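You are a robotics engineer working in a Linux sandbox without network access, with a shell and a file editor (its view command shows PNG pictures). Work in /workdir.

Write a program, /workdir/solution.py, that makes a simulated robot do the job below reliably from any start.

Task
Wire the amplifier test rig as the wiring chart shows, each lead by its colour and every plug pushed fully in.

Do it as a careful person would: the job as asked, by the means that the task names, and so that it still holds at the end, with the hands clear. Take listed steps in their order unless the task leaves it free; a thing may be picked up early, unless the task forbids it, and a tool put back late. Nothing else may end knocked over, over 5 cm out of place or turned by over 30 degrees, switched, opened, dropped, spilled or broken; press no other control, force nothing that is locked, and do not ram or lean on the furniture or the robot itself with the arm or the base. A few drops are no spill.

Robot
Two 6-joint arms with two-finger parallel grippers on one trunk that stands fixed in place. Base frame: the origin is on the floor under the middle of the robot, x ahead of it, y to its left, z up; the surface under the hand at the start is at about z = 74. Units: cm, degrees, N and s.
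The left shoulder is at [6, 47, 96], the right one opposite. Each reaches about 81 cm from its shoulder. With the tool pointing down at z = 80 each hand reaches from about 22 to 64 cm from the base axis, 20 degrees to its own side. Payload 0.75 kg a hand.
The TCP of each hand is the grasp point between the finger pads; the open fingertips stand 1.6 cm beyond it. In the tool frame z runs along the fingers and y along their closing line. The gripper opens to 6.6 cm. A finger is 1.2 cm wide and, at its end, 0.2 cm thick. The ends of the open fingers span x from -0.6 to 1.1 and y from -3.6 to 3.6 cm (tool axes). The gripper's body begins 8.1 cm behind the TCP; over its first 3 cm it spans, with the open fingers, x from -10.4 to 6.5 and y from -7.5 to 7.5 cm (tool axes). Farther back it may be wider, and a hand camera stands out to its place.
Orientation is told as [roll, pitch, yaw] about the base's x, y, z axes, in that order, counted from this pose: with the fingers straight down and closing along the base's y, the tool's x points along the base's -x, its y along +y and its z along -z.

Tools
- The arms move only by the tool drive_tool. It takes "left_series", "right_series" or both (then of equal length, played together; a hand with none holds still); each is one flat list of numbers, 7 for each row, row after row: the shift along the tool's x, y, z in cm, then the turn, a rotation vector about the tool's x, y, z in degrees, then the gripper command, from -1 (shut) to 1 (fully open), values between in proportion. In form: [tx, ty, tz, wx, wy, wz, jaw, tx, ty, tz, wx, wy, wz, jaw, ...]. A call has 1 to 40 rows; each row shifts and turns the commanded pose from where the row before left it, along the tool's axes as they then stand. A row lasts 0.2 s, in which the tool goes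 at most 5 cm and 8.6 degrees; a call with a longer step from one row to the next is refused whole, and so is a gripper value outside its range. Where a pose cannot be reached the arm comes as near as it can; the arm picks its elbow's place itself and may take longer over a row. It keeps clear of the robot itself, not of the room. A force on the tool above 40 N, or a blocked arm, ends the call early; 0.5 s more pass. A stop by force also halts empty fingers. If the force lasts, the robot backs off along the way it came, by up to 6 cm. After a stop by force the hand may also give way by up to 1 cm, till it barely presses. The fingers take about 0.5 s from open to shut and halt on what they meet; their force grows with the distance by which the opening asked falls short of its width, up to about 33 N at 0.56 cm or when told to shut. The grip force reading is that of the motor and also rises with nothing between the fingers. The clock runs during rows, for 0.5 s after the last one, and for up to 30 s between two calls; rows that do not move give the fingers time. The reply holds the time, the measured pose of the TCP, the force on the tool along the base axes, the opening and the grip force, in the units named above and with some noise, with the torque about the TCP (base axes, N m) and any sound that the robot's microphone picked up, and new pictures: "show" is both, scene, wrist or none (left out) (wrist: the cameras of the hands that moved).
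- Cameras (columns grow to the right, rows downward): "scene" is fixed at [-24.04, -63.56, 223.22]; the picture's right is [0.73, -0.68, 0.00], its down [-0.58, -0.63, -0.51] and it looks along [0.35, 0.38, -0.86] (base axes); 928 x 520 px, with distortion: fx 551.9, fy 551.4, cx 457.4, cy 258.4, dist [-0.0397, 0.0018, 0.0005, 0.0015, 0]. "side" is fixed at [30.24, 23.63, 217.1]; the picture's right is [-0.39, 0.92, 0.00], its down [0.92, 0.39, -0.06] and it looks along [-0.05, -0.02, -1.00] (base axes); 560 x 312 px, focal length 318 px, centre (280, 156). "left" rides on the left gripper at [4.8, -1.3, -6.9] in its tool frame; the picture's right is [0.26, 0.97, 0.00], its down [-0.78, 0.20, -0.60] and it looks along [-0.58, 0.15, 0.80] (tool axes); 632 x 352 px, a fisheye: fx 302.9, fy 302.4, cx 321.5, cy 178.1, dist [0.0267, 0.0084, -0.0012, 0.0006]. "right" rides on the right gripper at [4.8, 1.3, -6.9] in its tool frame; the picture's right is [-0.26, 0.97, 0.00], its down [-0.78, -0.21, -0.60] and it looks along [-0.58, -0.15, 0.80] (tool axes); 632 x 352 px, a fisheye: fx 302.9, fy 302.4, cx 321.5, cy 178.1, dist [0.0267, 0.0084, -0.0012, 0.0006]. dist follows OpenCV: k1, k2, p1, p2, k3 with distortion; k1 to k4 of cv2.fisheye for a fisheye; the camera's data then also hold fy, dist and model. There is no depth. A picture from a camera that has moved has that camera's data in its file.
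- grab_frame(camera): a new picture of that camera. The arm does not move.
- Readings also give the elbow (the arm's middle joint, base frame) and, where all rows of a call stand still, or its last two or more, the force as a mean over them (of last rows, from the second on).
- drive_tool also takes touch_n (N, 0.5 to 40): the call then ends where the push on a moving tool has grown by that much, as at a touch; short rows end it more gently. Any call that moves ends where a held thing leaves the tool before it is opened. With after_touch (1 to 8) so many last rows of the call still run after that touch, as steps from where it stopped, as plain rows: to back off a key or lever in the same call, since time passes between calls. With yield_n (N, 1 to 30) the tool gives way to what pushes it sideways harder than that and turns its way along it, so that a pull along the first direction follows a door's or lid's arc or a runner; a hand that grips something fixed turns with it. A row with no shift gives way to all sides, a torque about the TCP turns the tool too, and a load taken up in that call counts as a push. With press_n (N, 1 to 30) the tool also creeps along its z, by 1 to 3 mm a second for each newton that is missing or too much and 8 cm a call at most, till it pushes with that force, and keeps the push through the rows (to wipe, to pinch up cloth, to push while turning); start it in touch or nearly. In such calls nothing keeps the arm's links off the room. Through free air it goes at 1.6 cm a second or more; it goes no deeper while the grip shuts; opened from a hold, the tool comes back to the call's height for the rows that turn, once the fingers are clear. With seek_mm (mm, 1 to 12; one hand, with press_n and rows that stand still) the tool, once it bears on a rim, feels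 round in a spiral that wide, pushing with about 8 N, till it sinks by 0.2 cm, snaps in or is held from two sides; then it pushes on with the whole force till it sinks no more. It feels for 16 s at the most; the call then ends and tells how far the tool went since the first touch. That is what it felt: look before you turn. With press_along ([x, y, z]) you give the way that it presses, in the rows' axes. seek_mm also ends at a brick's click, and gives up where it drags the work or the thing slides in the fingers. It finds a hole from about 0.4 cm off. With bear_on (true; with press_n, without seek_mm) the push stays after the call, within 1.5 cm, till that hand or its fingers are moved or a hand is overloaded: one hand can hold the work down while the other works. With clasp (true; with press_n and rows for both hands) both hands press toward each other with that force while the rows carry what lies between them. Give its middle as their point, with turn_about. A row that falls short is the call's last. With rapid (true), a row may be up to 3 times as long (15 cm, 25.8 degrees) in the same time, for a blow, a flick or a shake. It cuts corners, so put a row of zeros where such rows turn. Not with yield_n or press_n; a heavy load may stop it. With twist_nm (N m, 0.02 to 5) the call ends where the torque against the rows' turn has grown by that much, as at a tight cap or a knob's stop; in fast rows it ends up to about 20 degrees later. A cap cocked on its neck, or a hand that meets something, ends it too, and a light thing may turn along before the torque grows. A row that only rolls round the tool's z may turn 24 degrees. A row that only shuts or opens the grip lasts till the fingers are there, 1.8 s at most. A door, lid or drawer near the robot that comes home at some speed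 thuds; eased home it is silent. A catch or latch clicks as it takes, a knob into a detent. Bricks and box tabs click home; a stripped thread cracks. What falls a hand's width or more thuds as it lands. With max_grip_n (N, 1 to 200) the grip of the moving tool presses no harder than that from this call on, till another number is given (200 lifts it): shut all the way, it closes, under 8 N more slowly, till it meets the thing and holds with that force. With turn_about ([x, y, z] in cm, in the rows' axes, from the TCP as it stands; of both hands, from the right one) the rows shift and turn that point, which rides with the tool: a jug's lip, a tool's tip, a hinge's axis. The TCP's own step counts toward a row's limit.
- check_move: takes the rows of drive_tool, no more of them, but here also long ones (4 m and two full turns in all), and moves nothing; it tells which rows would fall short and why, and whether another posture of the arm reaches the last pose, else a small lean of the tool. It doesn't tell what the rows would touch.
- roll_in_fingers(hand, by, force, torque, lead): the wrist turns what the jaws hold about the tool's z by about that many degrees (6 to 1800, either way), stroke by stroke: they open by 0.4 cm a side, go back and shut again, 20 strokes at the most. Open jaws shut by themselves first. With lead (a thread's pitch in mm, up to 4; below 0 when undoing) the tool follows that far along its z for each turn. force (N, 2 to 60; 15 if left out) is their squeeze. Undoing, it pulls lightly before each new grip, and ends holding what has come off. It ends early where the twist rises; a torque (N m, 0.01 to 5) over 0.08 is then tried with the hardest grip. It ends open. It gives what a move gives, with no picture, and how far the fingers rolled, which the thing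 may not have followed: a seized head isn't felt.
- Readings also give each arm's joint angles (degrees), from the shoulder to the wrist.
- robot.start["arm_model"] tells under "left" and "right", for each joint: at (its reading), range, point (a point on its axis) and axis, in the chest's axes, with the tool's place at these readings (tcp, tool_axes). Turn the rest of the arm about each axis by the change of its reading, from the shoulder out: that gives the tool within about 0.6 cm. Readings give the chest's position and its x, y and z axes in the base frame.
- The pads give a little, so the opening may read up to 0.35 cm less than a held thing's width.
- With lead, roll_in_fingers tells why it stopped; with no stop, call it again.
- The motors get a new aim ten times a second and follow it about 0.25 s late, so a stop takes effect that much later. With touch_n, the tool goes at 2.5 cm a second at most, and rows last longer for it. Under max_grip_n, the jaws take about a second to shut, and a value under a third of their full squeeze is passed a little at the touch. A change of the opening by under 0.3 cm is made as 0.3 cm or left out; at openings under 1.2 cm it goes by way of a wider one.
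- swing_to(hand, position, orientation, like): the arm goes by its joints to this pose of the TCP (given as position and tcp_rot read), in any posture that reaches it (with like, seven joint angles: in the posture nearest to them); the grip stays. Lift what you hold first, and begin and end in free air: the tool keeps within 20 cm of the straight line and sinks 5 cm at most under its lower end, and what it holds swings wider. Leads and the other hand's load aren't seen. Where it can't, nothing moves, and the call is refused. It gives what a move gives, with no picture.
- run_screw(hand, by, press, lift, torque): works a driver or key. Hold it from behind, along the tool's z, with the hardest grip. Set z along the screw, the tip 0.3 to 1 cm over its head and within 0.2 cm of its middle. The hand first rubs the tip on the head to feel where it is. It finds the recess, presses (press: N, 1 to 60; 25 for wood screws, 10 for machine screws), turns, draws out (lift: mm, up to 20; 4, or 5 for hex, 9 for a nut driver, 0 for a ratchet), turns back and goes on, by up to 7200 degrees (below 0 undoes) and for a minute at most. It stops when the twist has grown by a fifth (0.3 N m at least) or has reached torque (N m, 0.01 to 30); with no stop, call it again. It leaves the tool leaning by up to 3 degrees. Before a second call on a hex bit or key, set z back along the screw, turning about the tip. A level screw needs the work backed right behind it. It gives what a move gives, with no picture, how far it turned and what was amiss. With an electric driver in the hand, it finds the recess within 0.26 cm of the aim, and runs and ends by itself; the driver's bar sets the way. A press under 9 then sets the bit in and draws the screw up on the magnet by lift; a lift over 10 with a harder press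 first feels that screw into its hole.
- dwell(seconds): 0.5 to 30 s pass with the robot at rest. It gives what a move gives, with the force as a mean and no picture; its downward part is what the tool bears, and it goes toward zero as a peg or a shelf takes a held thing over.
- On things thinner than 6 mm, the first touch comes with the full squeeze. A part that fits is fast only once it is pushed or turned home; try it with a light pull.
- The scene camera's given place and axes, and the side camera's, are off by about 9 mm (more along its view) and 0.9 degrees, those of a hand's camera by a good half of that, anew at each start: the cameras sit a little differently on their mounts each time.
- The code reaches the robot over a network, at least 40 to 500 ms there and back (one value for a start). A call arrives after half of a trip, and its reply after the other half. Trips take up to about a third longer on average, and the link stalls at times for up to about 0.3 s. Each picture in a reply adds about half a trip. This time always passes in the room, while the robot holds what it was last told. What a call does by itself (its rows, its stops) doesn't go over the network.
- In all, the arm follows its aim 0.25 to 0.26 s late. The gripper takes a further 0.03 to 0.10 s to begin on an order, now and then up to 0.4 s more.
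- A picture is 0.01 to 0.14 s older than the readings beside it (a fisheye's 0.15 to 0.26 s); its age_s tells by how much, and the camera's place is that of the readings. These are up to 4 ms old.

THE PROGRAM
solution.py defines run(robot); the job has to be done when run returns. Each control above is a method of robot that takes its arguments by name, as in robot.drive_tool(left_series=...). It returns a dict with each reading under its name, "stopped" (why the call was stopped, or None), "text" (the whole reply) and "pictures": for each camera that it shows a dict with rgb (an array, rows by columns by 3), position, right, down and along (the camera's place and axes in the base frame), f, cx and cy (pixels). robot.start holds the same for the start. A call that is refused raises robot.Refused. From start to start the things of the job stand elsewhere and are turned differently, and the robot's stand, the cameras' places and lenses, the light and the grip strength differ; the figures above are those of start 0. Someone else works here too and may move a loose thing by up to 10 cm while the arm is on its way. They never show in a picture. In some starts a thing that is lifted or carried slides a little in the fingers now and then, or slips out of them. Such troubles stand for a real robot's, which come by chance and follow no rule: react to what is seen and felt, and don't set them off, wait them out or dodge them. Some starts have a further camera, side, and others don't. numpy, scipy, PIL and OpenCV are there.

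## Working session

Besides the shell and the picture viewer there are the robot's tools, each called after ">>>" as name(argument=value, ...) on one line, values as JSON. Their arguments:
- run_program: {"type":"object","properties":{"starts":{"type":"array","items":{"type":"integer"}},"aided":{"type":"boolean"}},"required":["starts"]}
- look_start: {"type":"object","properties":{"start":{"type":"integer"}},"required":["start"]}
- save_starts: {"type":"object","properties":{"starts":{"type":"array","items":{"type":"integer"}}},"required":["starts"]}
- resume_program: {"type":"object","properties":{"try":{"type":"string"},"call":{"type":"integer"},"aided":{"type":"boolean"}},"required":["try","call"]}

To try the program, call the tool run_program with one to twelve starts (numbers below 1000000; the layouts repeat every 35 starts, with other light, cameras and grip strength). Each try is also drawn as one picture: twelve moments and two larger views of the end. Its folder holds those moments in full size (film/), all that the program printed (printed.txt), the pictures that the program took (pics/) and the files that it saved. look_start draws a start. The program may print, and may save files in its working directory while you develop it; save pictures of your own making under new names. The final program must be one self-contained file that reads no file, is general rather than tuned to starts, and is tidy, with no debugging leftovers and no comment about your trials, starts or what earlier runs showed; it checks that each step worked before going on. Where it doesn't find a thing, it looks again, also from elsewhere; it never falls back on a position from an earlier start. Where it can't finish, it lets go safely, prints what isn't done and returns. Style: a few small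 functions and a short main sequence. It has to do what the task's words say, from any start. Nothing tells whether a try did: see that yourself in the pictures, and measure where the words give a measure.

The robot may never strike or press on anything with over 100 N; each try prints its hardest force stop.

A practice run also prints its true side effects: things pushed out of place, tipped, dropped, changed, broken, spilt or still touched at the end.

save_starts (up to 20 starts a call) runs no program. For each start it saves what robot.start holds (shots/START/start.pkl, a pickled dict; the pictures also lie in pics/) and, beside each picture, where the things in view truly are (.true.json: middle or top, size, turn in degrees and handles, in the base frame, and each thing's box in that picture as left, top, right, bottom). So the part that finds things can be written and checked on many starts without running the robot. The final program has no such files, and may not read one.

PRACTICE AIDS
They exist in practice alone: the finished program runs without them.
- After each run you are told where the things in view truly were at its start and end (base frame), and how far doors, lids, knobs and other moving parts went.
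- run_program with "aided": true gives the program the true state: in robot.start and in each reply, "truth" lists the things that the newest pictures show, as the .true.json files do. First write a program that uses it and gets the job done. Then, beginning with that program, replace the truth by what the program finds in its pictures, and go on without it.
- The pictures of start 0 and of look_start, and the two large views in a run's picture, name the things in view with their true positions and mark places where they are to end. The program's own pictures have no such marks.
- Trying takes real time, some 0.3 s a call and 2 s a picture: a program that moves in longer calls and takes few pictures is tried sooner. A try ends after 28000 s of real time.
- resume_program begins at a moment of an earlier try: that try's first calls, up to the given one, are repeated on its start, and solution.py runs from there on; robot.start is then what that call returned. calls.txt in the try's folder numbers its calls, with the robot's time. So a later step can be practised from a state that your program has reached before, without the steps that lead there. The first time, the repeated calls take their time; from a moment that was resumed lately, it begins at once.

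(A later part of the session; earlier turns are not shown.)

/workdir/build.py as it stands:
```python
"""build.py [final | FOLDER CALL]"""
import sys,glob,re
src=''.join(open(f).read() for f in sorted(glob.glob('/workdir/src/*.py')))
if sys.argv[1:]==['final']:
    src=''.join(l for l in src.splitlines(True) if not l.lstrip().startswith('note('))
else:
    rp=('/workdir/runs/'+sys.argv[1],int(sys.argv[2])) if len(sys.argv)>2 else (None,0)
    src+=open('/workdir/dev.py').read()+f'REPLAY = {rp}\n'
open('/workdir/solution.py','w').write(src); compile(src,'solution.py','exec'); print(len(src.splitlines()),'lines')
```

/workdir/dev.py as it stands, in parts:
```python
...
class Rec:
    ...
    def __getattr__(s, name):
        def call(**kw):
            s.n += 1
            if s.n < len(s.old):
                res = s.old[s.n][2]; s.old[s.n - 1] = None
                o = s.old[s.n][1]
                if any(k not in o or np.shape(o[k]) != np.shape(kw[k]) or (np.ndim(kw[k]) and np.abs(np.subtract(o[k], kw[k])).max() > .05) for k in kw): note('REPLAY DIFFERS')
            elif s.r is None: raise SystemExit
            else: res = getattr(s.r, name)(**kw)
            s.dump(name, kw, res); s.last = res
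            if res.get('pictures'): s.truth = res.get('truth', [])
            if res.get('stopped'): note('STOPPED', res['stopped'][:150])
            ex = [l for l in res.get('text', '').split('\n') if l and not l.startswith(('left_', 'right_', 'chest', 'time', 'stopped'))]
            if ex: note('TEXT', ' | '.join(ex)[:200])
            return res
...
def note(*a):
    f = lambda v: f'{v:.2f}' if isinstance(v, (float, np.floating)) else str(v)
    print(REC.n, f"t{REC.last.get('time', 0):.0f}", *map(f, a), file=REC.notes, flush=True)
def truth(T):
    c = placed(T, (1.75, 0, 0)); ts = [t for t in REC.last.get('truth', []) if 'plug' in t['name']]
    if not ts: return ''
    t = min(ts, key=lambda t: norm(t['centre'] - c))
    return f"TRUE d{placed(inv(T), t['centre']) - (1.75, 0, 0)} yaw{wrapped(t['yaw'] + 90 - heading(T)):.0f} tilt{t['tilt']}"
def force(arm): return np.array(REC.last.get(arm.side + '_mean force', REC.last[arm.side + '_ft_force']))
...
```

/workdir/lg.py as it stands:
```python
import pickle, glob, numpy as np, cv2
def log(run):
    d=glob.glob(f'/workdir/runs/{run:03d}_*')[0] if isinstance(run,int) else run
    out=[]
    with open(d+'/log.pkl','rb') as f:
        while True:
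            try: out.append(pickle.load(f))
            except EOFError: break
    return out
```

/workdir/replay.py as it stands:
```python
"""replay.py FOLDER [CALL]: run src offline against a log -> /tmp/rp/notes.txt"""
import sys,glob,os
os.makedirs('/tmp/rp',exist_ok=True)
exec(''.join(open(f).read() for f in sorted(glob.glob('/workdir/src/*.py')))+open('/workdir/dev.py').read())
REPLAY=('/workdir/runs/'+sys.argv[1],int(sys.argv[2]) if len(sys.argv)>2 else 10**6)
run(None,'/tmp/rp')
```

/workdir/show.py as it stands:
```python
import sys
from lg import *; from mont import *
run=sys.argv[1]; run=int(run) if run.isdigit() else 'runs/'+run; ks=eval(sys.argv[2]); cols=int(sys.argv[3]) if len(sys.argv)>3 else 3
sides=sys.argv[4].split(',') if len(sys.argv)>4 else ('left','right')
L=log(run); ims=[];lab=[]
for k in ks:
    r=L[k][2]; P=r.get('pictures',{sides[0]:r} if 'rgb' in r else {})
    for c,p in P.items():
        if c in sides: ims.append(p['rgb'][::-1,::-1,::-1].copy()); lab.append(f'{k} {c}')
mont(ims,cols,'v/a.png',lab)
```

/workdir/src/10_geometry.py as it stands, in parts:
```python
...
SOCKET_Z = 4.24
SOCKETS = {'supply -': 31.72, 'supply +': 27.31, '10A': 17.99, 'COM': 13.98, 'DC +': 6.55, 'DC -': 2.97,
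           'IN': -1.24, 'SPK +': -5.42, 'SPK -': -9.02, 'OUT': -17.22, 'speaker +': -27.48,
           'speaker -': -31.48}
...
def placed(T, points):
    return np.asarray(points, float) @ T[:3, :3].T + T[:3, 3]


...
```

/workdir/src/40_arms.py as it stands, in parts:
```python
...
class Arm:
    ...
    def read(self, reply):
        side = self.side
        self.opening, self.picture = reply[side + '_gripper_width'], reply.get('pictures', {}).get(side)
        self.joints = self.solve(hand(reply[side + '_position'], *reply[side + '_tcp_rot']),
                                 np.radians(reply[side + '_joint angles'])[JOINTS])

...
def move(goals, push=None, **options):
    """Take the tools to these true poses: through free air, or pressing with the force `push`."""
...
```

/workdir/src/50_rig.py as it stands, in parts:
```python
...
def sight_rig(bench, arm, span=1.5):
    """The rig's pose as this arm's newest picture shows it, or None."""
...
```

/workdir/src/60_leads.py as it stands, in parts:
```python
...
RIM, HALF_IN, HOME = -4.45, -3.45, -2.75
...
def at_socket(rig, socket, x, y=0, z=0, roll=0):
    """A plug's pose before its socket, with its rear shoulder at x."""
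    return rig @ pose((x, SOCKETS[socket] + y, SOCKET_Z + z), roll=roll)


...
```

```bash
cd /workdir; grep -v -e ' move ' -e cand runs/020_start0/notes.txt | cut -c1-230 | head -150
```

```text
1 t2 TEXT left joints allow a turn about the tool's z of: [180.0, -160.0] | right joints allow a turn about the tool's z of: [160.0, -180.0]
1 t2 mount left 0.65 [ 5.2  -1.76 -7.13]
1 t2 mount right 0.78 [ 4.21  0.95 -6.19]
2 t5 TEXT left joints allow a turn about the tool's z of: [220.0, -120.0] | right joints allow a turn about the tool's z of: [120.0, -220.0]
2 t5 rigfit (10, 16, 2) 406.72 0.43 [ 3.73  6.45  0.16 -1.16 -0.08 -1.34]
2 t5 calib [50.65  7.2  74.  ] -1.62 [ 0.   -0.12 -0.08 -0.76  0.95 -0.26] [0. 0. 0. 0. 0. 0.] cost 0.84
2 t5 rigfit (10, 16, 2) 320.40 0.53 [ 1.69  0.31  1.08  1.58 -0.79 -0.33]
2 t5 calib [50.84  7.33 74.  ] -0.88 [ 0.09 -0.04 -0.14 -0.87  1.04  0.56] [ 0.96  0.07  0.01 -0.34  1.4  -0.42] cost 3.88
3 t12 TEXT left joints allow a turn about the tool's z of: [240.0, -110.0] | right joints allow a turn about the tool's z of: [90.0, -260.0]
3 t12 rigfit (2.5, 2.5, 1) 182.74 0.48 [-0.11  0.06  0.06 -0.05 -0.04  0.11]
3 t12 calib [50.76  7.33 74.  ] -0.48 [ 0.37 -0.04 -0.14 -0.93  1.21  1.19] [ 0.77  0.06  0.02 -0.31  1.29 -0.97] cost 4.86
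3 t12 rigfit (2.5, 2.5, 1) 180.24 0.55 [-0.2   0.03 -0.2  -0.25  0.24 -0.14]
3 t12 calib [50.75  7.31 74.  ] -0.45 [ 0.42 -0.04 -0.14 -0.94  1.22  1.28] [ 0.5  -0.03  0.1  -0.25  1.09 -1.36] cost 9.41
4 t17 TEXT left joints allow a turn about the tool's z of: [150.0, -190.0] | right joints allow a turn about the tool's z of: [170.0, -170.0]
4 t17 rigfit (2.5, 2.5, 1) 299.41 0.43 [-0.25 -0.32  0.24 -0.72  0.5  -0.24]
4 t17 calib [50.82  7.26 74.  ] -0.56 [ 0.36  0.05 -0.11 -1.11  0.93  1.2 ] [ 0.47 -0.02  0.1  -0.25  1.1  -1.27] cost 24.82
4 t17 rigfit (2.5, 2.5, 1) 414.33 0.51 [-0.05  0.07  0.02  0.23  0.19 -0.07]
4 t17 calib [50.83  7.25 74.  ] -0.49 [ 0.4   0.06 -0.12 -1.12  0.94  1.31] [ 0.43 -0.03  0.1  -0.36  1.08 -1.37] cost 27.10
5 t20 TEXT left joints allow a turn about the tool's z of: [220.0, -130.0] | right joints allow a turn about the tool's z of: [100.0, -250.0]
5 t20 rigfit (2.5, 2.5, 1) 366.41 0.45 [ 0.36  0.13  0.03  0.03 -0.82 -0.01]
5 t20 calib [50.83  7.2  73.99] -0.35 [ 0.76  0.05 -0.02 -1.39  0.9   1.99] [ 0.32 -0.04  0.12 -0.36  1.06 -1.6 ] cost 34.12
5 t20 rigfit (2.5, 2.5, 1) 325.26 0.49 [ 0.34 -0.3  -0.07 -0.2  -0.37 -0.36]
5 t20 calib [50.85  7.25 73.99] -0.39 [ 0.68  0.03  0.02 -1.39  0.86  1.89] [ 0.59 -0.05  0.27 -0.67  0.8  -1.16] cost 43.38
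6 t24 TEXT left joints allow a turn about the tool's z of: [80.0, -260.0] | right joints allow a turn about the tool's z of: [230.0, -110.0]
6 t24 rigfit (2.5, 2.5, 1) 271.09 0.40 [-0.46 -0.63  0.78 -1.07  0.2  -0.33]
6 t24 calib [50.97  7.07 73.99] -0.38 [ 0.77  0.33 -0.23 -1.48  0.65  2.04] [ 0.34 -0.12  0.4  -0.69  0.7  -1.38] cost 77.12
6 t24 rigfit (2.5, 2.5, 1) 326.64 0.51 [ 0.27  0.11  0.47  0.48 -0.27 -0.21]
6 t24 calib [50.96  7.05 73.99] -0.37 [ 0.8   0.34 -0.24 -1.48  0.67  2.08] [ 0.43 -0.15  0.51 -0.89  0.66 -1.21] cost 86.27
7 t28 TEXT left joints allow a turn about the tool's z of: [210.0, -130.0] | right joints allow a turn about the tool's z of: [110.0, -230.0]
7 t28 rigfit (2.5, 2.5, 1) 158.93 0.43 [ 0.06  0.07  0.1  -0.15 -0.42 -0.09]
7 t28 calib [50.95  7.06 73.99] -0.38 [ 0.8   0.32 -0.19 -1.47  0.62  2.04] [ 0.45 -0.14  0.5  -0.89  0.67 -1.18] cost 89.00
7 t28 rigfit (2.5, 2.5, 1) 143.27 0.54 [-0.01 -0.02 -0.05 -0.08 -0.4   0.02]
7 t28 calib [50.94  7.05 73.99] -0.41 [ 0.81  0.32 -0.19 -1.47  0.62  2.03] [ 0.46 -0.16  0.52 -0.87  0.69 -1.16] cost 90.38
8 t31 TEXT left joints allow a turn about the tool's z of: [180.0, -160.0] | right joints allow a turn about the tool's z of: [130.0, -210.0]
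9 t32 TEXT left joints allow a turn about the tool's z of: [180.0, -160.0] | right joints allow a turn about the tool's z of: [140.0, -200.0]
10 t33 TEXT left joints allow a turn about the tool's z of: [180.0, -160.0] | right joints allow a turn about the tool's z of: [140.0, -200.0]
11 t34 TEXT left joints allow a turn about the tool's z of: [180.0, -160.0] | right joints allow a turn about the tool's z of: [140.0, -200.0]
12 t36 TEXT left joints allow a turn about the tool's z of: [180.0, -160.0] | right joints allow a turn about the tool's z of: [140.0, -200.0]
13 t39 TEXT left joints allow a turn about the tool's z of: [190.0, -160.0] | right joints allow a turn about the tool's z of: [130.0, -210.0]
14 t40 TEXT left joints allow a turn about the tool's z of: [190.0, -160.0] | right joints allow a turn about the tool's z of: [130.0, -210.0]
15 t42 TEXT left joints allow a turn about the tool's z of: [190.0, -160.0] | right joints allow a turn about the tool's z of: [130.0, -210.0]
16 t43 TEXT left joints allow a turn about the tool's z of: [190.0, -160.0]
17 t45 TEXT left joints allow a turn about the tool's z of: [210.0, -130.0]
17 t45 rigfit (3, 3, 0) 247.79 0.32 [-0.38 -0.18  0.01 -0.14 -0.1   0.21]
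18 t48 TEXT left joints allow a turn about the tool's z of: [160.0, -180.0] | right joints allow a turn about the tool's z of: [180.0, -160.0]
19 t50 TEXT left joints allow a turn about the tool's z of: [160.0, -180.0]
20 t52 TEXT left joints allow a turn about the tool's z of: [140.0, -210.0]
20 t52 ===== yellow COM (-25, np.int64(0)) [25.38 75.4  74.55] -66.13 TRUE d[-0.31  0.04  0.05] yaw0 tilt90
21 t56 TEXT left joints allow a turn about the tool's z of: [30.0, -320.0]
22 t58 TEXT left joints allow a turn about the tool's z of: [20.0, -320.0]
22 t58 close yellow [25.21 75.78 74.55] -66.46 moved [-0.17  0.38  0.    0.    0.   -0.33] TRUE d[0.1  0.05 0.05] yaw0 tilt90
23 t59 TEXT left joints allow a turn about the tool's z of: [20.0, -320.0]
24 t60 TEXT left joints allow a turn about the tool's z of: [20.0, -320.0]
25 t61 TEXT left joints allow a turn about the tool's z of: [20.0, -320.0]
26 t62 TEXT left joints allow a turn about the tool's z of: [20.0, -320.0]
27 t64 TEXT left joints allow a turn about the tool's z of: [20.0, -320.0]
27 t64 take 1.02 tip z 73.82 held-plug [-0.15 -0.06 -0.18  0.    0.   -0.22] TRUE d[ 0.11 -0.01  0.23] yaw-0 tilt90
28 t66 TEXT left joints allow a turn about the tool's z of: [20.0, -320.0]
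28 t66 lifted 1.02 TRUE d[ 0.14 -0.04  0.2 ] yaw-0 tilt91
29 t67 TEXT left joints allow a turn about the tool's z of: [30.0, -320.0]
30 t69 TEXT left joints allow a turn about the tool's z of: [50.0, -300.0]
31 t73 TEXT left joints allow a turn about the tool's z of: [260.0, -90.0]
32 t75 TEXT left joints allow a turn about the tool's z of: [250.0, -90.0]
32 t75 rigfit (1.5, 1.5, 0) 252.15 0.34 [ 0.05  0.03 -0.01 -0.07 -0.08 -0.13]
33 t76 TEXT left joints allow a turn about the tool's z of: [270.0, -80.0]
34 t78 TEXT left joints allow a turn about the tool's z of: [260.0, -80.0]
35 t79 TEXT left joints allow a turn about the tool's z of: [260.0, -80.0]
36 t80 TEXT left joints allow a turn about the tool's z of: [260.0, -80.0]
36 t80 before TRUE d[0.43 0.04 0.11] yaw-0 tilt90 rel [-5.1   0.04 -0.01]
37 t82 TEXT left joints allow a turn about the tool's z of: [260.0, -90.0]
37 t82 rigfit (1.5, 1.5, 0) 113.89 0.23 [ 0.43  0.04 -0.05  0.05 -0.04 -0.47]
37 t82 depth COM -4.06 TRUE d[0.45 0.04 0.04] yaw-1 tilt90
38 t84 TEXT left joints allow a turn about the tool's z of: [260.0, -80.0]
39 t85 TEXT left joints allow a turn about the tool's z of: [260.0, -80.0]
40 t86 TEXT left joints allow a turn about the tool's z of: [260.0, -90.0]
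41 t87 TEXT left joints allow a turn about the tool's z of: [260.0, -90.0]
41 t87 before TRUE d[0.39 0.02 0.15] yaw-0 tilt90 rel [-5.3   0.07  0.37]
42 t89 TEXT left joints allow a turn about the tool's z of: [250.0, -90.0]
42 t89 rigfit (1.5, 1.5, 0) 127.27 0.26 [ 0.86 -0.02 -0.05  0.04 -0.05 -1.1 ]
42 t89 depth COM -4.63 TRUE d[ 0.4 -0.   0.1] yaw-0 tilt90
43 t91 TEXT left joints allow a turn about the tool's z of: [270.0, -80.0]
44 t92 TEXT left joints allow a turn about the tool's z of: [260.0, -80.0]
45 t93 TEXT left joints allow a turn about the tool's z of: [260.0, -90.0]
46 t94 TEXT left joints allow a turn about the tool's z of: [260.0, -90.0]
46 t94 before TRUE d[0.39 0.01 0.08] yaw0 tilt90 rel [-5.02 -0.1  -0.49]
47 t96 TEXT left joints allow a turn about the tool's z of: [250.0, -90.0]
47 t96 rigfit (1.5, 1.5, 0) 117.01 0.25 [ 0.85 -0.05 -0.08  0.09  0.01 -1.27]
47 t96 depth COM -4.63 TRUE d[0.43 0.11 0.08] yaw0 tilt91
48 t98 TEXT left joints allow a turn about the tool's z of: [260.0, -90.0]
49 t99 TEXT left joints allow a turn about the tool's z of: [260.0, -90.0]
50 t100 TEXT left joints allow a turn about the tool's z of: [250.0, -90.0]
51 t102 TEXT left joints allow a turn about the tool's z of: [250.0, -90.0]
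51 t102 before TRUE d[0.38 0.1  0.1 ] yaw-0 tilt91 rel [-5.1   0.39  0.02]
52 t104 TEXT left joints allow a turn about the tool's z of: [250.0, -100.0]
52 t104 rigfit (1.5, 1.5, 0) 139.67 0.28 [ 0.35  0.09 -0.07  0.01 -0.07 -0.7 ]
52 t104 depth COM -4.05 TRUE d[0.42 0.1  0.16] yaw-1 tilt92
53 t105 TEXT left joints allow a turn about the tool's z of: [260.0, -90.0]
54 t106 TEXT left joints allow a turn about the tool's z of: [250.0, -90.0]
55 t108 TEXT left joints allow a turn about the tool's z of: [250.0, -90.0]
56 t109 TEXT left joints allow a turn about the tool's z of: [250.0, -100.0]
56 t109 before TRUE d[0.46 0.09 0.18] yaw-0 tilt92 rel [-4.96 -0.41 -0.05]
57 t111 TEXT left joints allow a turn about the tool's z of: [250.0, -100.0]
57 t111 rigfit (1.5, 1.5, 0) 133.07 0.27 [ 0.85 -0.06 -0.08  0.01 -0.04 -1.24]
57 t111 depth COM -4.60 TRUE d[0.46 0.04 0.14] yaw0 tilt93
58 t112 TEXT left joints allow a turn about the tool's z of: [250.0, -90.0]
59 t114 TEXT left joints allow a turn about the tool's z of: [260.0, -80.0]
60 t115 TEXT left joints allow a turn about the tool's z of: [290.0, -60.0]
61 t116 TEXT left joints allow a turn about the tool's z of: [290.0, -60.0]
62 t118 TEXT left joints allow a turn about the tool's z of: [290.0, -60.0]
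63 t120 TEXT left joints allow a turn about the tool's z of: [290.0, -60.0]
64 t121 TEXT left joints allow a turn about the tool's z of: [280.0, -70.0]
65 t123 TEXT left joints allow a turn about the tool's z of: [250.0, -100.0]
66 t126 TEXT left joints allow a turn about the tool's z of: [140.0, -210.0]
66 t126 ===== red supply + (-15, np.int64(0)) [39.92 61.73 74.55] -76.26 TRUE d[-0.29 -0.07  0.05] yaw-2 tilt90
67 t130 TEXT left joints allow a turn about the tool's z of: [50.0, -290.0]
68 t132 TEXT left joints allow a turn about the tool's z of: [50.0, -290.0]
68 t132 close red [39.75 61.97 74.55] -78.99 moved [-0.18  0.24  0.    0.    0.   -2.74] TRUE d[-0.02  0.13  0.05] yaw1 tilt90
69 t133 TEXT left joints allow a turn about the tool's z of: [50.0, -300.0]
70 t134 TEXT left joints allow a turn about the tool's z of: [50.0, -300.0]
71 t135 TEXT left joints allow a turn about the tool's z of: [40.0, -300.0]
72 t136 TEXT left joints allow a turn about the tool's z of: [50.0, -300.0]
73 t138 TEXT left joints allow a turn about the tool's z of: [50.0, -300.0]
73 t138 take 1.02 tip z 73.86 held-plug [-0.06 -0.01 -0.14  0.    0.   -0.18] TRUE d[-0.04  0.09  0.19] yaw0 tilt90
74 t139 TEXT left joints allow a turn about the tool's z of: [50.0, -300.0]
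74 t139 lifted 1.02 TRUE d[-0.07  0.06  0.11] yaw0 tilt90
75 t141 TEXT left joints allow a turn about the tool's z of: [50.0, -290.0]
76 t143 TEXT left joints allow a turn about the tool's z of: [80.0, -260.0]
77 t145 TEXT left joints allow a turn about the tool's z of: [190.0, -150.0]
78 t147 TEXT left joints allow a turn about the tool's z of: [190.0, -150.0]
78 t147 rigfit (1.5, 1.5, 0) 152.36 0.32 [-0.03 -0.18  0.01 -0.11 -0.03  0.01]
79 t148 TEXT left joints allow a turn about the tool's z of: [200.0, -150.0]
80 t149 TEXT left joints allow a turn about the tool's z of: [200.0, -150.0]
81 t150 TEXT left joints allow a turn about the tool's z of: [200.0, -150.0]
82 t152 TEXT left joints allow a turn about the tool's z of: [200.0, -150.0]
82 t152 before TRUE d[0.28 0.14 0.07] yaw-0 tilt90 rel [-5.22 -0.03  0.06]
83 t154 TEXT left joints allow a turn about the tool's z of: [190.0, -150.0]
83 t154 rigfit (1.5, 1.5, 0) 85.51 0.28 [-0.06  0.11  0.02 -0.11 -0.15 -0.11]
83 t154 depth supply + -3.43 TRUE d[0.31 0.18 0.1 ] yaw0 tilt90
84 t155 TEXT left joints allow a turn about the tool's z of: [190.0, -150.0]
85 t157 TEXT left joints allow a turn about the tool's z of: [190.0, -150.0]
86 t159 TEXT left joints allow a turn about the tool's z of: [190.0, -150.0]
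87 t160 TEXT left joints allow a turn about the tool's z of: [190.0, -150.0]
87 t160 rigfit (1.5, 1.5, 0) 171.22 0.37 [ 0.05 -0.09  0.06 -0.15 -0.09  0.2 ]
87 t160 after TRUE d[0.39 0.25 0.06] yaw-0 tilt90
88 t162 TEXT left joints allow a turn about the tool's z of: [190.0, -150.0]
89 t164 TEXT left joints allow a turn about the tool's z of: [140.0, -210.0]
89 t164 ===== red 10A (-5, np.int64(0)) [33.02 62.52 74.55] 63.15 TRUE d[0.23 0.25 0.05] yaw177 tilt88
90 t168 TEXT left joints allow a turn about the tool's z of: [210.0, -140.0]
91 t169 TEXT left joints allow a turn about the tool's z of: [210.0, -140.0]
91 t169 close red [32.82 62.72 74.55] 60.47 moved [-0.21  0.2   0.    0.    0.   -2.68] TRUE d[0.15 0.06 0.05] yaw180 tilt88
```

View /workdir/runs/020_start0/film.png

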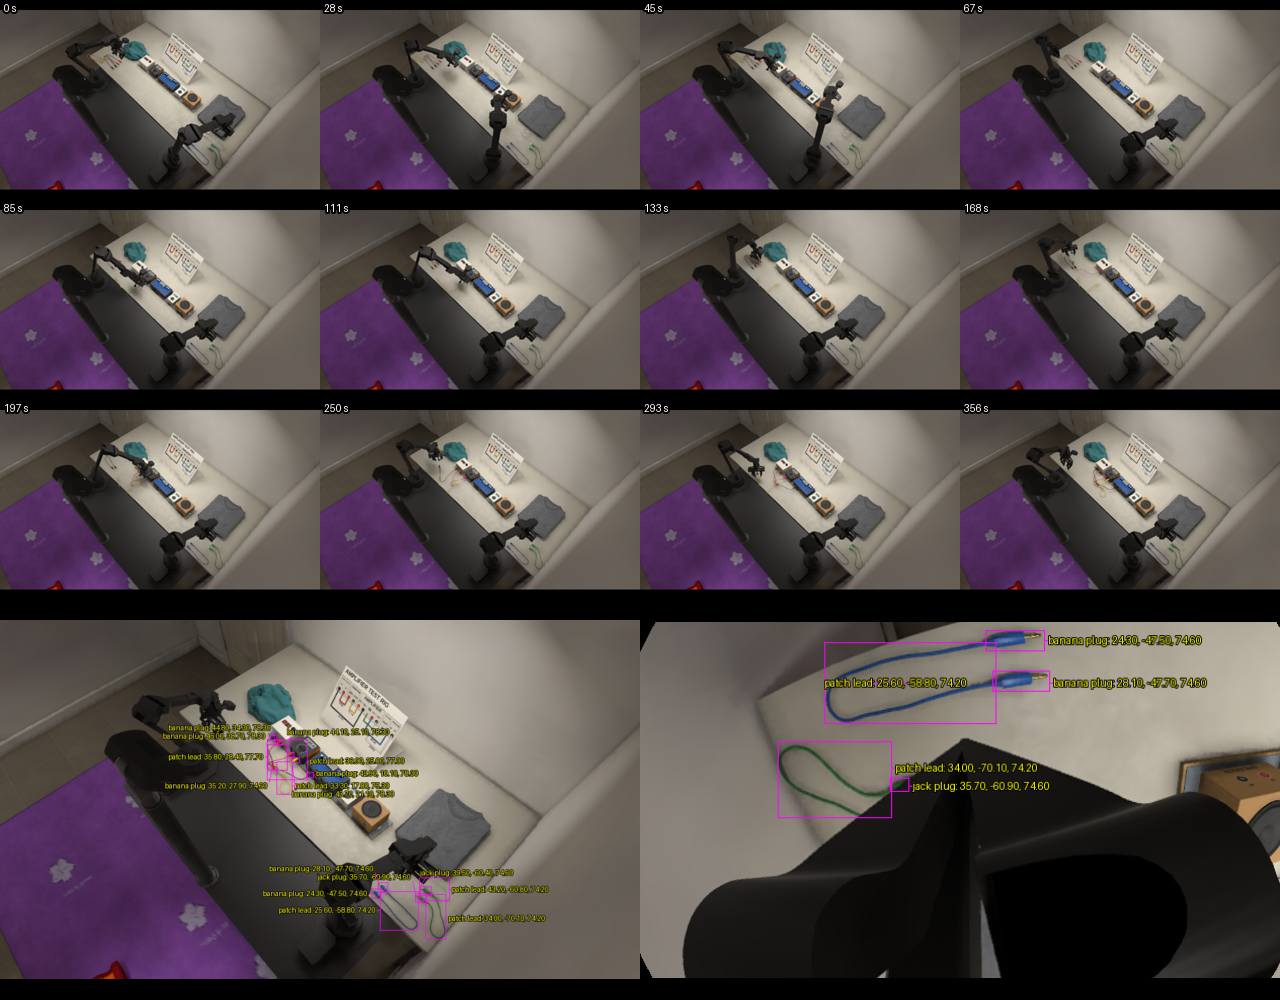

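```bash
cd /workdir && sed -i "s/l.startswith(('left_', 'right_', 'chest', 'time', 'stopped'))/l.startswith(('left_', 'right_', 'chest', 'time', 'stopped', 'left joints', 'right joints'))/" dev.py; grep -v -e ' move ' -e cand -e TEXT runs/020_start0/notes.txt | awk '$1>91' | cut -c1-170; ls -l --time-style=full-iso runs/019*/printed.txt runs/019*/solution.py runs/019*/log.pkl| awk '{print $7,$9}'
```

```text
96 t176 take 1.02 tip z 74.02 held-plug [-0.03  0.02  0.02  0.    0.    0.18] TRUE d[0.15 0.02 0.03] yaw179 tilt89
97 t177 lifted 1.02 TRUE d[ 0.17 -0.01 -0.02] yaw178 tilt87
101 t185 rigfit (1.5, 1.5, 0) 156.51 0.32 [-0.01 -0.    0.02 -0.12  0.06 -0.11]
105 t190 before TRUE d[ 0.4   0.09 -0.07] yaw179 tilt89 rel [-5.04  0.02 -0.05]
106 t192 rigfit (1.5, 1.5, 0) 126.68 0.29 [ 0.04  0.06 -0.05 -0.21 -0.1  -0.02]
106 t192 depth 10A -3.44 TRUE d[ 0.37  0.1  -0.03] yaw179 tilt89
110 t200 rigfit (1.5, 1.5, 0) 164.94 0.34 [-0.05 -0.1  -0.02 -0.07 -0.04  0.02]
110 t200 after TRUE d[0.43 0.15 0.16] yaw180 tilt89
112 t205 ===== black supply - (-15, np.int64(0)) [29.04 60.21 74.55] -87.76 TRUE d[-0.24 -0.1   0.05] yaw-0 tilt90
114 t210 close black [28.87 60.36 74.55] -88.81 moved [-0.17  0.15  0.    0.    0.   -1.05] TRUE d[-0.08  0.09  0.05] yaw1 tilt90
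119 t217 take 1.02 tip z 73.97 held-plug [ 0.12  0.   -0.03  0.    0.    0.52] TRUE d[-0.08  0.05  0.08] yaw0 tilt90
120 t219 lifted 1.02 TRUE d[-0.05  0.07 -0.01] yaw0 tilt91
124 t226 rigfit (1.5, 1.5, 0) 133.98 0.33 [ 0.04 -0.06  0.08 -0.16 -0.02  0.05]
128 t231 before TRUE d[0.21 0.09 0.07] yaw-0 tilt91 rel [-5.16 -0.04  0.01]
129 t233 rigfit (1.5, 1.5, 0) 68.84 0.25 [ 0.04  0.04  0.03 -0.12 -0.07  0.05]
129 t233 depth supply - -3.42 TRUE d[0.26 0.12 0.05] yaw-0 tilt90
133 t240 rigfit (1.5, 1.5, 0) 133.18 0.32 [-0.03 -0.05  0.09 -0.18 -0.08  0.02]
133 t240 after TRUE d[0.24 0.16 0.06] yaw-0 tilt90
137 t247 ===== black DC - (-15, np.int64(0)) [34.79 54.06 74.55] 58.62 TRUE d[0.38 0.23 0.05] yaw1 tilt90
139 t252 close black [34.63 54.3  74.55] 58.74 moved [-0.17  0.24  0.    0.    0.    0.13] TRUE d[ 0.26 -0.04  0.05] yaw1 tilt90
144 t258 take 1.02 tip z 74.09 held-plug [ 0.19 -0.11  0.09  0.    0.    0.16] TRUE d[ 0.28 -0.05 -0.04] yaw0 tilt90
145 t260 lifted 1.02 TRUE d[ 0.26  0.02 -0.1 ] yaw-0 tilt89
149 t268 rigfit (1.5, 1.5, 0) 276.39 0.34 [ 0.02  0.07 -0.08 -0.05 -0.13 -0.14]
153 t273 before TRUE d[ 0.5   0.09 -0.01] yaw-0 tilt90 rel [-4.84  0.16 -0.05]
154 t276 rigfit (1.5, 1.5, 0) 144.86 0.26 [ 0.04  0.06 -0.15 -0.08 -0.1   0.05]
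154 t276 depth DC - -3.56 TRUE d[ 0.51  0.06 -0.01] yaw0 tilt90
158 t283 rigfit (1.5, 1.5, 0) 230.53 0.31 [-0.06 -0.01 -0.09 -0.04 -0.12 -0.09]
158 t283 after TRUE d[0.48 0.09 0.06] yaw-0 tilt90
160 t288 ===== yellow COM (3, np.int64(0)) [23.95 41.48 74.55] 49.50 TRUE d[0.38 0.3  0.05] yaw1 tilt90
162 t293 close yellow [23.79 41.85 74.55] 49.93 moved [-0.16  0.37  0.    0.    0.    0.43] TRUE d[ 0.2  -0.07  0.05] yaw1 tilt90
167 t299 take 1.02 tip z 73.95 held-plug [-0.04  0.03 -0.05  0.    0.   -0.02] TRUE d[ 0.2  -0.12  0.1 ] yaw-1 tilt90
168 t301 lifted 1.02 TRUE d[ 0.22 -0.09 -0.02] yaw-1 tilt90
172 t308 rigfit (1.5, 1.5, 0) 108.26 0.25 [ 0.04 -0.12 -0.02 -0.09  0.01  0.12]
176 t312 before TRUE d[0.34 0.09 0.16] yaw-0 tilt90 rel [-5.28  0.3  -0.05]
177 t315 rigfit (1.5, 1.5, 0) 94.02 0.23 [ 0.03  0.02 -0.14 -0.1  -0.04  0.1 ]
177 t315 depth COM -3.46 TRUE d[0.34 0.13 0.1 ] yaw-0 tilt90
181 t321 rigfit (1.5, 1.5, 0) 132.77 0.32 [-0.04  0.01 -0.07 -0.12 -0.04 -0.09]
181 t321 after TRUE d[0.36 0.17 0.06] yaw-0 tilt90
23:08:55.012851430 runs/019_start1/log.pkl
23:08:53.856851375 runs/019_start1/printed.txt
23:07:54.944199100 runs/019_start1/solution.py
23:08:14.532849495 runs/019_start10/log.pkl
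23:08:12.780849411 runs/019_start10/printed.txt
23:07:17.505761012 runs/019_start10/solution.py
23:08:50.132851197 runs/019_start14/log.pkl
23:08:48.884851137 runs/019_start14/printed.txt
23:07:49.221757193 runs/019_start14/solution.py
23:08:08.984849230 runs/019_start19/log.pkl
23:08:07.324849150 runs/019_start19/printed.txt
23:07:16.490300879 runs/019_start19/solution.py
23:08:14.808849508 runs/019_start23/log.pkl
23:08:13.400849441 runs/019_start23/printed.txt
23:07:17.623448288 runs/019_start23/solution.py
23:08:54.728851416 runs/019_start33/log.pkl
23:08:53.364851351 runs/019_start33/printed.txt
23:07:54.237582887 runs/019_start33/solution.py
23:08:10.356849295 runs/019_start34/log.pkl
23:08:08.932849227 runs/019_start34/printed.txt
23:07:16.353513175 runs/019_start34/solution.py
23:08:56.372851495 runs/019_start7/log.pkl
23:08:55.244851441 runs/019_start7/printed.txt
23:07:55.690887982 runs/019_start7/solution.py
```

```bash
cd /workdir && grep -e ' move ' runs/020_start0/notes.txt | awk '($1>=21&&$1<=57)||($1>=79&&$1<=84)||($1>=173&&$1<=178)' | cut -c1-170; python show.py 020_start0 "[32,37,52,177,181,183]" 2 left
```

```text
21 t56 move l [ 24.86  76.57  86.31   0.   -25.   -66.13] err [ 0.27  0.03 -0.29 -0.43 -0.81  0.1 ] w 4.19
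22 t58 move l [ 24.86  76.57  80.31   0.   -25.   -66.13] err [ 0.4  -0.15  0.15 -0.49 -0.69  0.01] w 4.19
23 t59 move l [ 25.55  75.02  77.98   0.   -25.   -66.46] err [ 0.41 -0.13  0.13 -0.13 -0.94  0.28] w 2.40
24 t60 move l [ 25.55  75.02  77.08   0.   -25.   -66.46] err [ 0.1  -0.07 -0.01  0.    0.06  0.03] w 2.40
25 t61 move l [ 25.55  75.02  76.48   0.   -25.   -66.46] err [ 0.45  0.08  0.06  0.01 -0.83  0.5 ] w 2.40
26 t62 move l [ 25.55  75.02  75.78   0.   -25.   -66.46] err [-0.09 -0.07 -0.17 -0.28  0.11 -0.27] w 2.40
28 t66 move l [ 25.41  74.94  78.6   -0.34 -25.21 -66.53] err [-0.18 -0.34 -0.59 -1.29  0.44  0.07] w 1.02
29 t67 move l [ 25.24  74.59  82.01  -1.36 -26.21 -66.01] err [-0.17 -0.22 -0.13 -0.64  0.52 -0.01] w 1.02
30 t69 move l [ 25.62  70.89  84.23  -0.34 -25.21 -32.66] err [ 0.21  0.13  0.37  0.12 -0.67  0.88] w 1.02
31 t73 move l [ 29.39  23.85  85.47  -0.34 -25.21   0.35] err [ 0.21  0.14  0.51 -0.33 -0.79 -0.67] w 1.02
32 t75 move l [ 32.9   20.86  85.47  -0.34 -25.21   0.35] err [ 0.1   0.24 -0.06  0.17 -0.17  0.29] w 1.02
33 t76 move l [ 33.52  20.91  79.43  -0.41 -25.29   0.25] err [ 0.44 -0.26  0.24 -0.24 -0.55  0.28] w 1.02
34 t78 move l [ 34.82  20.91  79.43  -0.41 -25.29   0.25] err [ 0.07 -0.33  0.11 -0.1  -0.   -0.16] w 1.02
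35 t79 move l [ 35.82  20.92  79.43  -0.41 -25.29   0.25] err [-0.04  0.04 -0.03 -0.08  0.13 -0.16] w 1.02
36 t80 move l [ 36.42  20.92  79.44  -0.41 -25.29   0.25] err [-0.05  0.05 -0.01  0.02  0.24  0.29] w 1.02
37 t82 move l [ 38.02  20.92  79.44  -0.41 -25.29   0.25] err [-0.07  0.04  0.06 -0.31  0.18  0.64] w 1.02
38 t84 move l [ 34.06  21.01  79.88  -0.28 -25.25  -0.28] err [-0.05  0.15 -0.22  0.69  0.33 -0.27] w 1.02
39 t85 move l [ 35.36  21.    79.88  -0.28 -25.25  -0.28] err [ 0.03 -0.07  0.02  0.08  0.28  0.25] w 1.02
40 t86 move l [ 36.36  21.    79.88  -0.28 -25.25  -0.28] err [ 0.08  0.07 -0.08  0.28 -0.08 -0.77] w 1.02
41 t87 move l [ 36.96  20.99  79.88  -0.28 -25.25  -0.28] err [-0.24  0.08 -0.09  0.02  0.42  0.62] w 1.02
42 t89 move l [ 38.56  20.98  79.88  -0.28 -25.25  -0.28] err [-0.05  0.13  0.05 -0.59  0.28  0.84] w 1.02
43 t91 move l [ 35.18  21.13  78.97  -0.3  -25.26  -1.37] err [-0.2   0.22 -0.24 -0.12  0.21  0.42] w 1.02
44 t92 move l [ 36.48  21.09  78.97  -0.3  -25.26  -1.37] err [-0.06  0.23  0.04 -0.26  0.16  0.35] w 1.02
45 t93 move l [ 37.48  21.07  78.97  -0.3  -25.26  -1.37] err [-0.05 -0.   -0.   -0.14  0.28  0.51] w 1.02
46 t94 move l [ 38.08  21.05  78.97  -0.3  -25.26  -1.37] err [ 0.02 -0.11 -0.03  0.21 -0.21 -0.52] w 1.02
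47 t96 move l [ 39.68  21.01  78.98  -0.3  -25.26  -1.37] err [-0.02 -0.17  0.08 -0.46  0.27  0.27] w 1.02
48 t98 move l [ 36.37  21.62  79.41  -0.24 -25.19  -2.66] err [-0.23 -0.02 -0.21 -0.02  0.21  0.65] w 1.02
49 t99 move l [ 37.67  21.55  79.41  -0.24 -25.19  -2.66] err [-0.09 -0.23  0.08 -0.63  0.11  0.07] w 1.02
50 t100 move l [ 38.67  21.51  79.41  -0.24 -25.19  -2.66] err [-0.08  0.03 -0.13 -0.15  0.2   0.39] w 1.02
51 t102 move l [ 39.27  21.48  79.41  -0.24 -25.19  -2.66] err [-0.05 -0.01  0.02  0.03  0.01  0.08] w 1.02
52 t104 move l [ 40.87  21.4   79.41  -0.24 -25.19  -2.66] err [-0.09 -0.22 -0.04  0.25  0.16 -0.61] w 1.02
53 t105 move l [ 36.85  20.99  79.4   -0.32 -25.28  -3.33] err [-0.21 -0.14 -0.37 -0.33 -0.07  0.68] w 1.02
54 t106 move l [ 38.15  20.91  79.4   -0.32 -25.28  -3.33] err [-0.15 -0.06 -0.2  -0.15  0.4  -0.25] w 1.02
55 t108 move l [ 39.15  20.85  79.4   -0.32 -25.28  -3.33] err [-0.03  0.11  0.07 -0.08  0.01  0.1 ] w 1.02
56 t109 move l [ 39.75  20.82  79.4   -0.32 -25.28  -3.33] err [ 0.1  -0.02 -0.05  0.13  0.12 -0.11] w 1.02
57 t111 move l [ 41.34  20.72  79.41  -0.32 -25.28  -3.33] err [ 0.    0.03  0.19 -0.2   0.29  0.25] w 1.02
79 t148 move l [ 39.43  34.55  79.39  -0.49 -14.93  -4.56] err [ 0.49 -0.13  0.42  0.15 -0.54 -0.33] w 1.02
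80 t149 move l [ 40.73  34.44  79.39  -0.49 -14.93  -4.56] err [0.28 0.03 0.06 0.07 0.49 0.04] w 1.02
81 t150 move l [ 41.73  34.36  79.39  -0.49 -14.93  -4.56] err [ 0.48  0.03  0.29 -0.15 -0.67 -0.49] w 1.02
82 t152 move l [ 42.33  34.31  79.39  -0.49 -14.93  -4.56] err [-0.16  0.01  0.04 -0.2   0.6   1.18] w 1.02
83 t154 move l [ 43.92  34.18  79.4   -0.49 -14.93  -4.56] err [ 0.01  0.13  0.    0.36  0.28 -0.45] w 1.02
84 t155 move l [ 43.93  34.3   79.4   -0.14 -14.61  -5.1 ] err [ 0.03 -0.01 -0.01 -0.19  0.02  0.25] w 1.02
173 t309 move l [38.76 21.27 79.2   0.02  3.25 -4.64] err [ 0.4   0.03  0.31 -0.28 -0.02 -0.23] w 1.02
174 t310 move l [40.06 21.17 79.2   0.02  3.25 -4.64] err [ 0.31  0.29  0.21  0.34 -0.1   0.26] w 1.02
175 t311 move l [41.06 21.09 79.2   0.02  3.25 -4.64] err [ 0.02  0.38  0.    0.32  0.54 -0.41] w 1.02
176 t312 move l [41.65 21.04 79.2   0.02  3.25 -4.64] err [-0.2   0.3  -0.06  0.7   0.28 -0.23] w 1.02
177 t315 move l [43.25 20.91 79.2   0.02  3.25 -4.64] err [ 0.    0.1   0.    0.12  0.26 -0.35] w 1.02
178 t316 move l [43.25 21.01 79.2   0.11  3.53 -4.99] err [ 0.03 -0.01 -0.02 -0.   -0.    0.1 ] w 1.02
```

View /workdir/v/a.png

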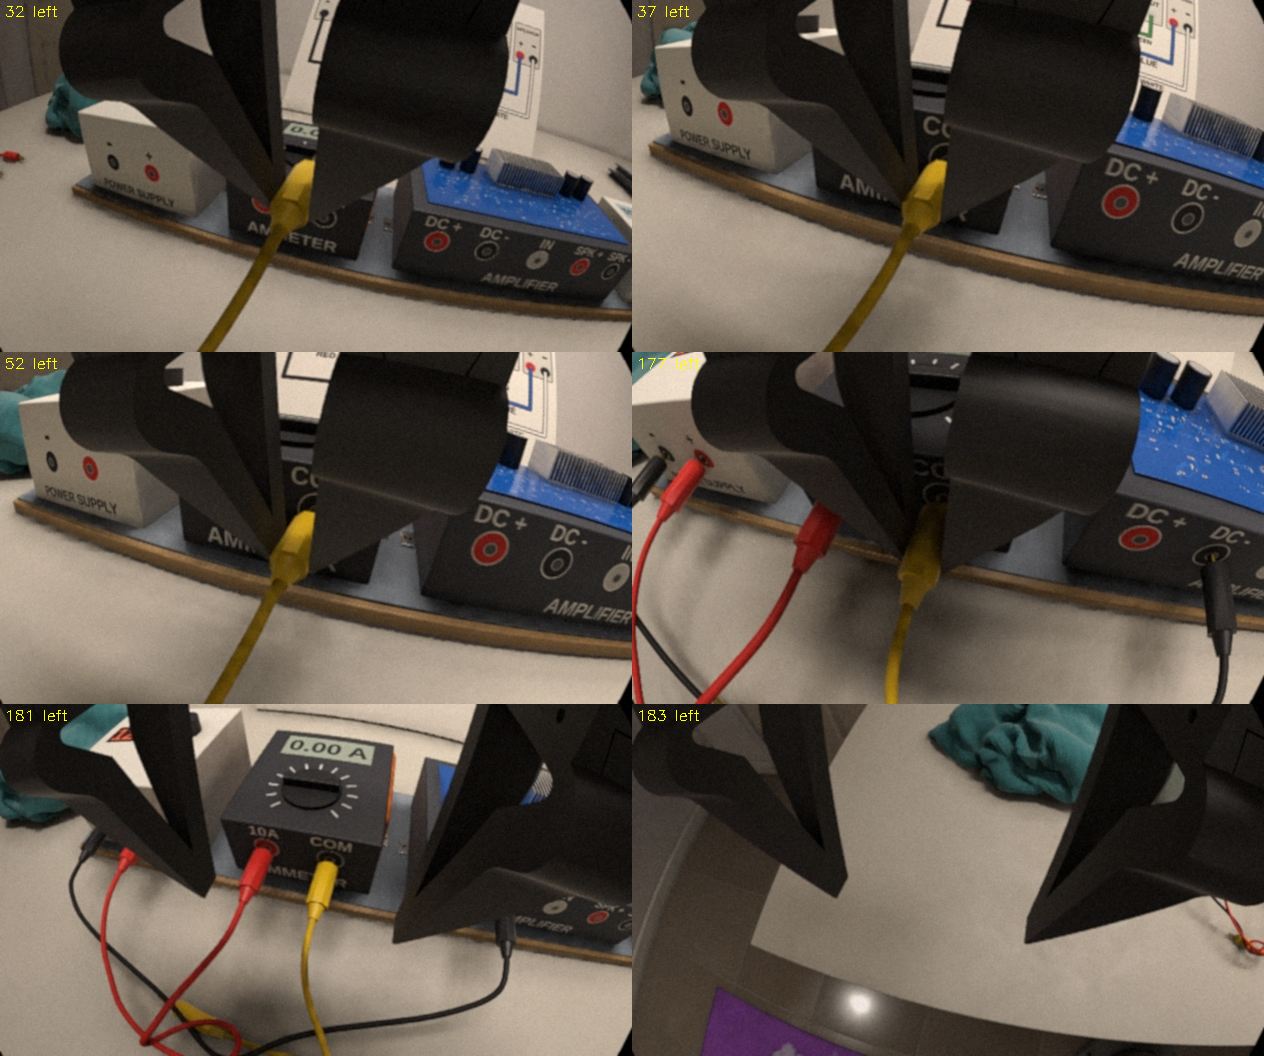

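```bash
cd /workdir
python - <<'E'
p='/workdir/build.py'; s=open(p).read()
s=s.replace("import sys,glob,re","import sys,glob,re,os").replace("    src+=open('/workdir/dev.py')","    if os.environ.get('EXP'): src+='\\n\\n'+open('/workdir/exp.py').read()\n    src+=open('/workdir/dev.py')")
open(p,'w').write(s)
E
cat > exp.py <<'E'
def set_in(bench, arm, grip, socket, roll):
    rig = sight_rig(bench, arm)
    for y, z in ((.12, -.08), (.12, -.25), (-.1, -.08), (.12, .12)):
        note('TRIAL', y, z)
        for gap in (2.2, 1.2, .6):
            move({arm: at_socket(rig, socket, RIM - gap, y, z, roll) @ grip})
        for x in np.arange(-4.6, -2.2, .3):
            move({arm: at_socket(rig, socket, x, y, z, roll) @ grip}, push=(0, 0, 0), hold=3, look=True)
            now = sight_rig(bench, arm)
            if now is None: continue
            rel = placed(inv(now), (arm.tool @ inv(grip))[:3, 3]) - (0, SOCKETS[socket], SOCKET_Z)
            note('step', x, 'rel', rel, 'rigmoved', (inv(at_socket(rig, socket, 0)) @ at_socket(now, socket, 0))[:3, 3], 'F', force(arm), truth(arm.tool @ inv(grip)))
        move({arm: at_socket(rig, socket, RIM - 3.5, y, z, roll) @ grip}, speed=1, look=True)
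        rig = sight_rig(bench, arm)
    raise SystemExit
E
EXP=1 python build.py 020_start0 32
```

```text
917 lines
```

>>> resume_program(try="020_start0", call=32, aided=true)

```text
start 0: the program ran to its end; ended at 173 s after 48 calls; force stops 0; side effects: rig yellow lead a is still touched; picture: runs/021_start0/film.png
truly, at the start (base frame, cm): patch lead middle [36.1, 70.9, 74.2]; banana plug middle [36.5, 59.5, 74.6], turned -168.0 degrees; banana plug middle [40.2, 60.3, 74.6], turned -168.0 degrees; patch lead middle [23.2, 85.1, 74.2]; banana plug middle [26.0, 74.1, 74.6], turned -156.0 degrees; banana plug middle [29.4, 75.7, 74.6], turned -156.0 degrees; patch lead middle [32.1, 69.8, 74.4]; banana plug middle [29.0, 58.7, 74.6], turned 178.0 degrees; banana plug middle [32.8, 58.6, 74.6], turned 178.0 degrees; patch lead middle [34.0, -70.1, 74.2]; jack plug middle [35.7, -60.9, 74.6], turned 8.0 degrees; jack plug middle [39.5, -60.4, 74.6], turned 8.0 degrees; patch lead middle [25.6, -58.8, 74.2]; banana plug middle [24.3, -47.5, 74.6], turned -3.0 degrees; banana plug middle [28.1, -47.7, 74.6], turned -3.0 degrees; patch lead middle [43.2, -60.8, 74.2]
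truly, at the end (base frame, cm): patch lead middle [36.1, 70.9, 74.2]; banana plug middle [36.5, 59.5, 74.6], turned -168.0 degrees; banana plug middle [40.2, 60.3, 74.6], turned -168.0 degrees; patch lead middle [22.5, 28.2, 74.5]; banana plug middle [35.7, 21.1, 78.6], turned -91.0 degrees; banana plug middle [24.0, 44.2, 74.6], turned -28.0 degrees; patch lead middle [32.2, 69.8, 74.4]; banana plug middle [29.0, 58.8, 74.6], turned 178.0 degrees; patch lead middle [34.0, -70.1, 74.2]; jack plug middle [35.7, -60.9, 74.6], turned 8.0 degrees; jack plug middle [39.5, -60.4, 74.6], turned 8.0 degrees; patch lead middle [25.6, -58.8, 74.2]; banana plug middle [24.3, -47.5, 74.6], turned -3.0 degrees; banana plug middle [28.1, -47.7, 74.6], turned -3.0 degrees; patch lead middle [43.2, -60.8, 74.2]; amplifier test rig middle [46.0, 7.2, 78.8], turned -89.0 degrees
calls 80 sim 172.6 real 509
```

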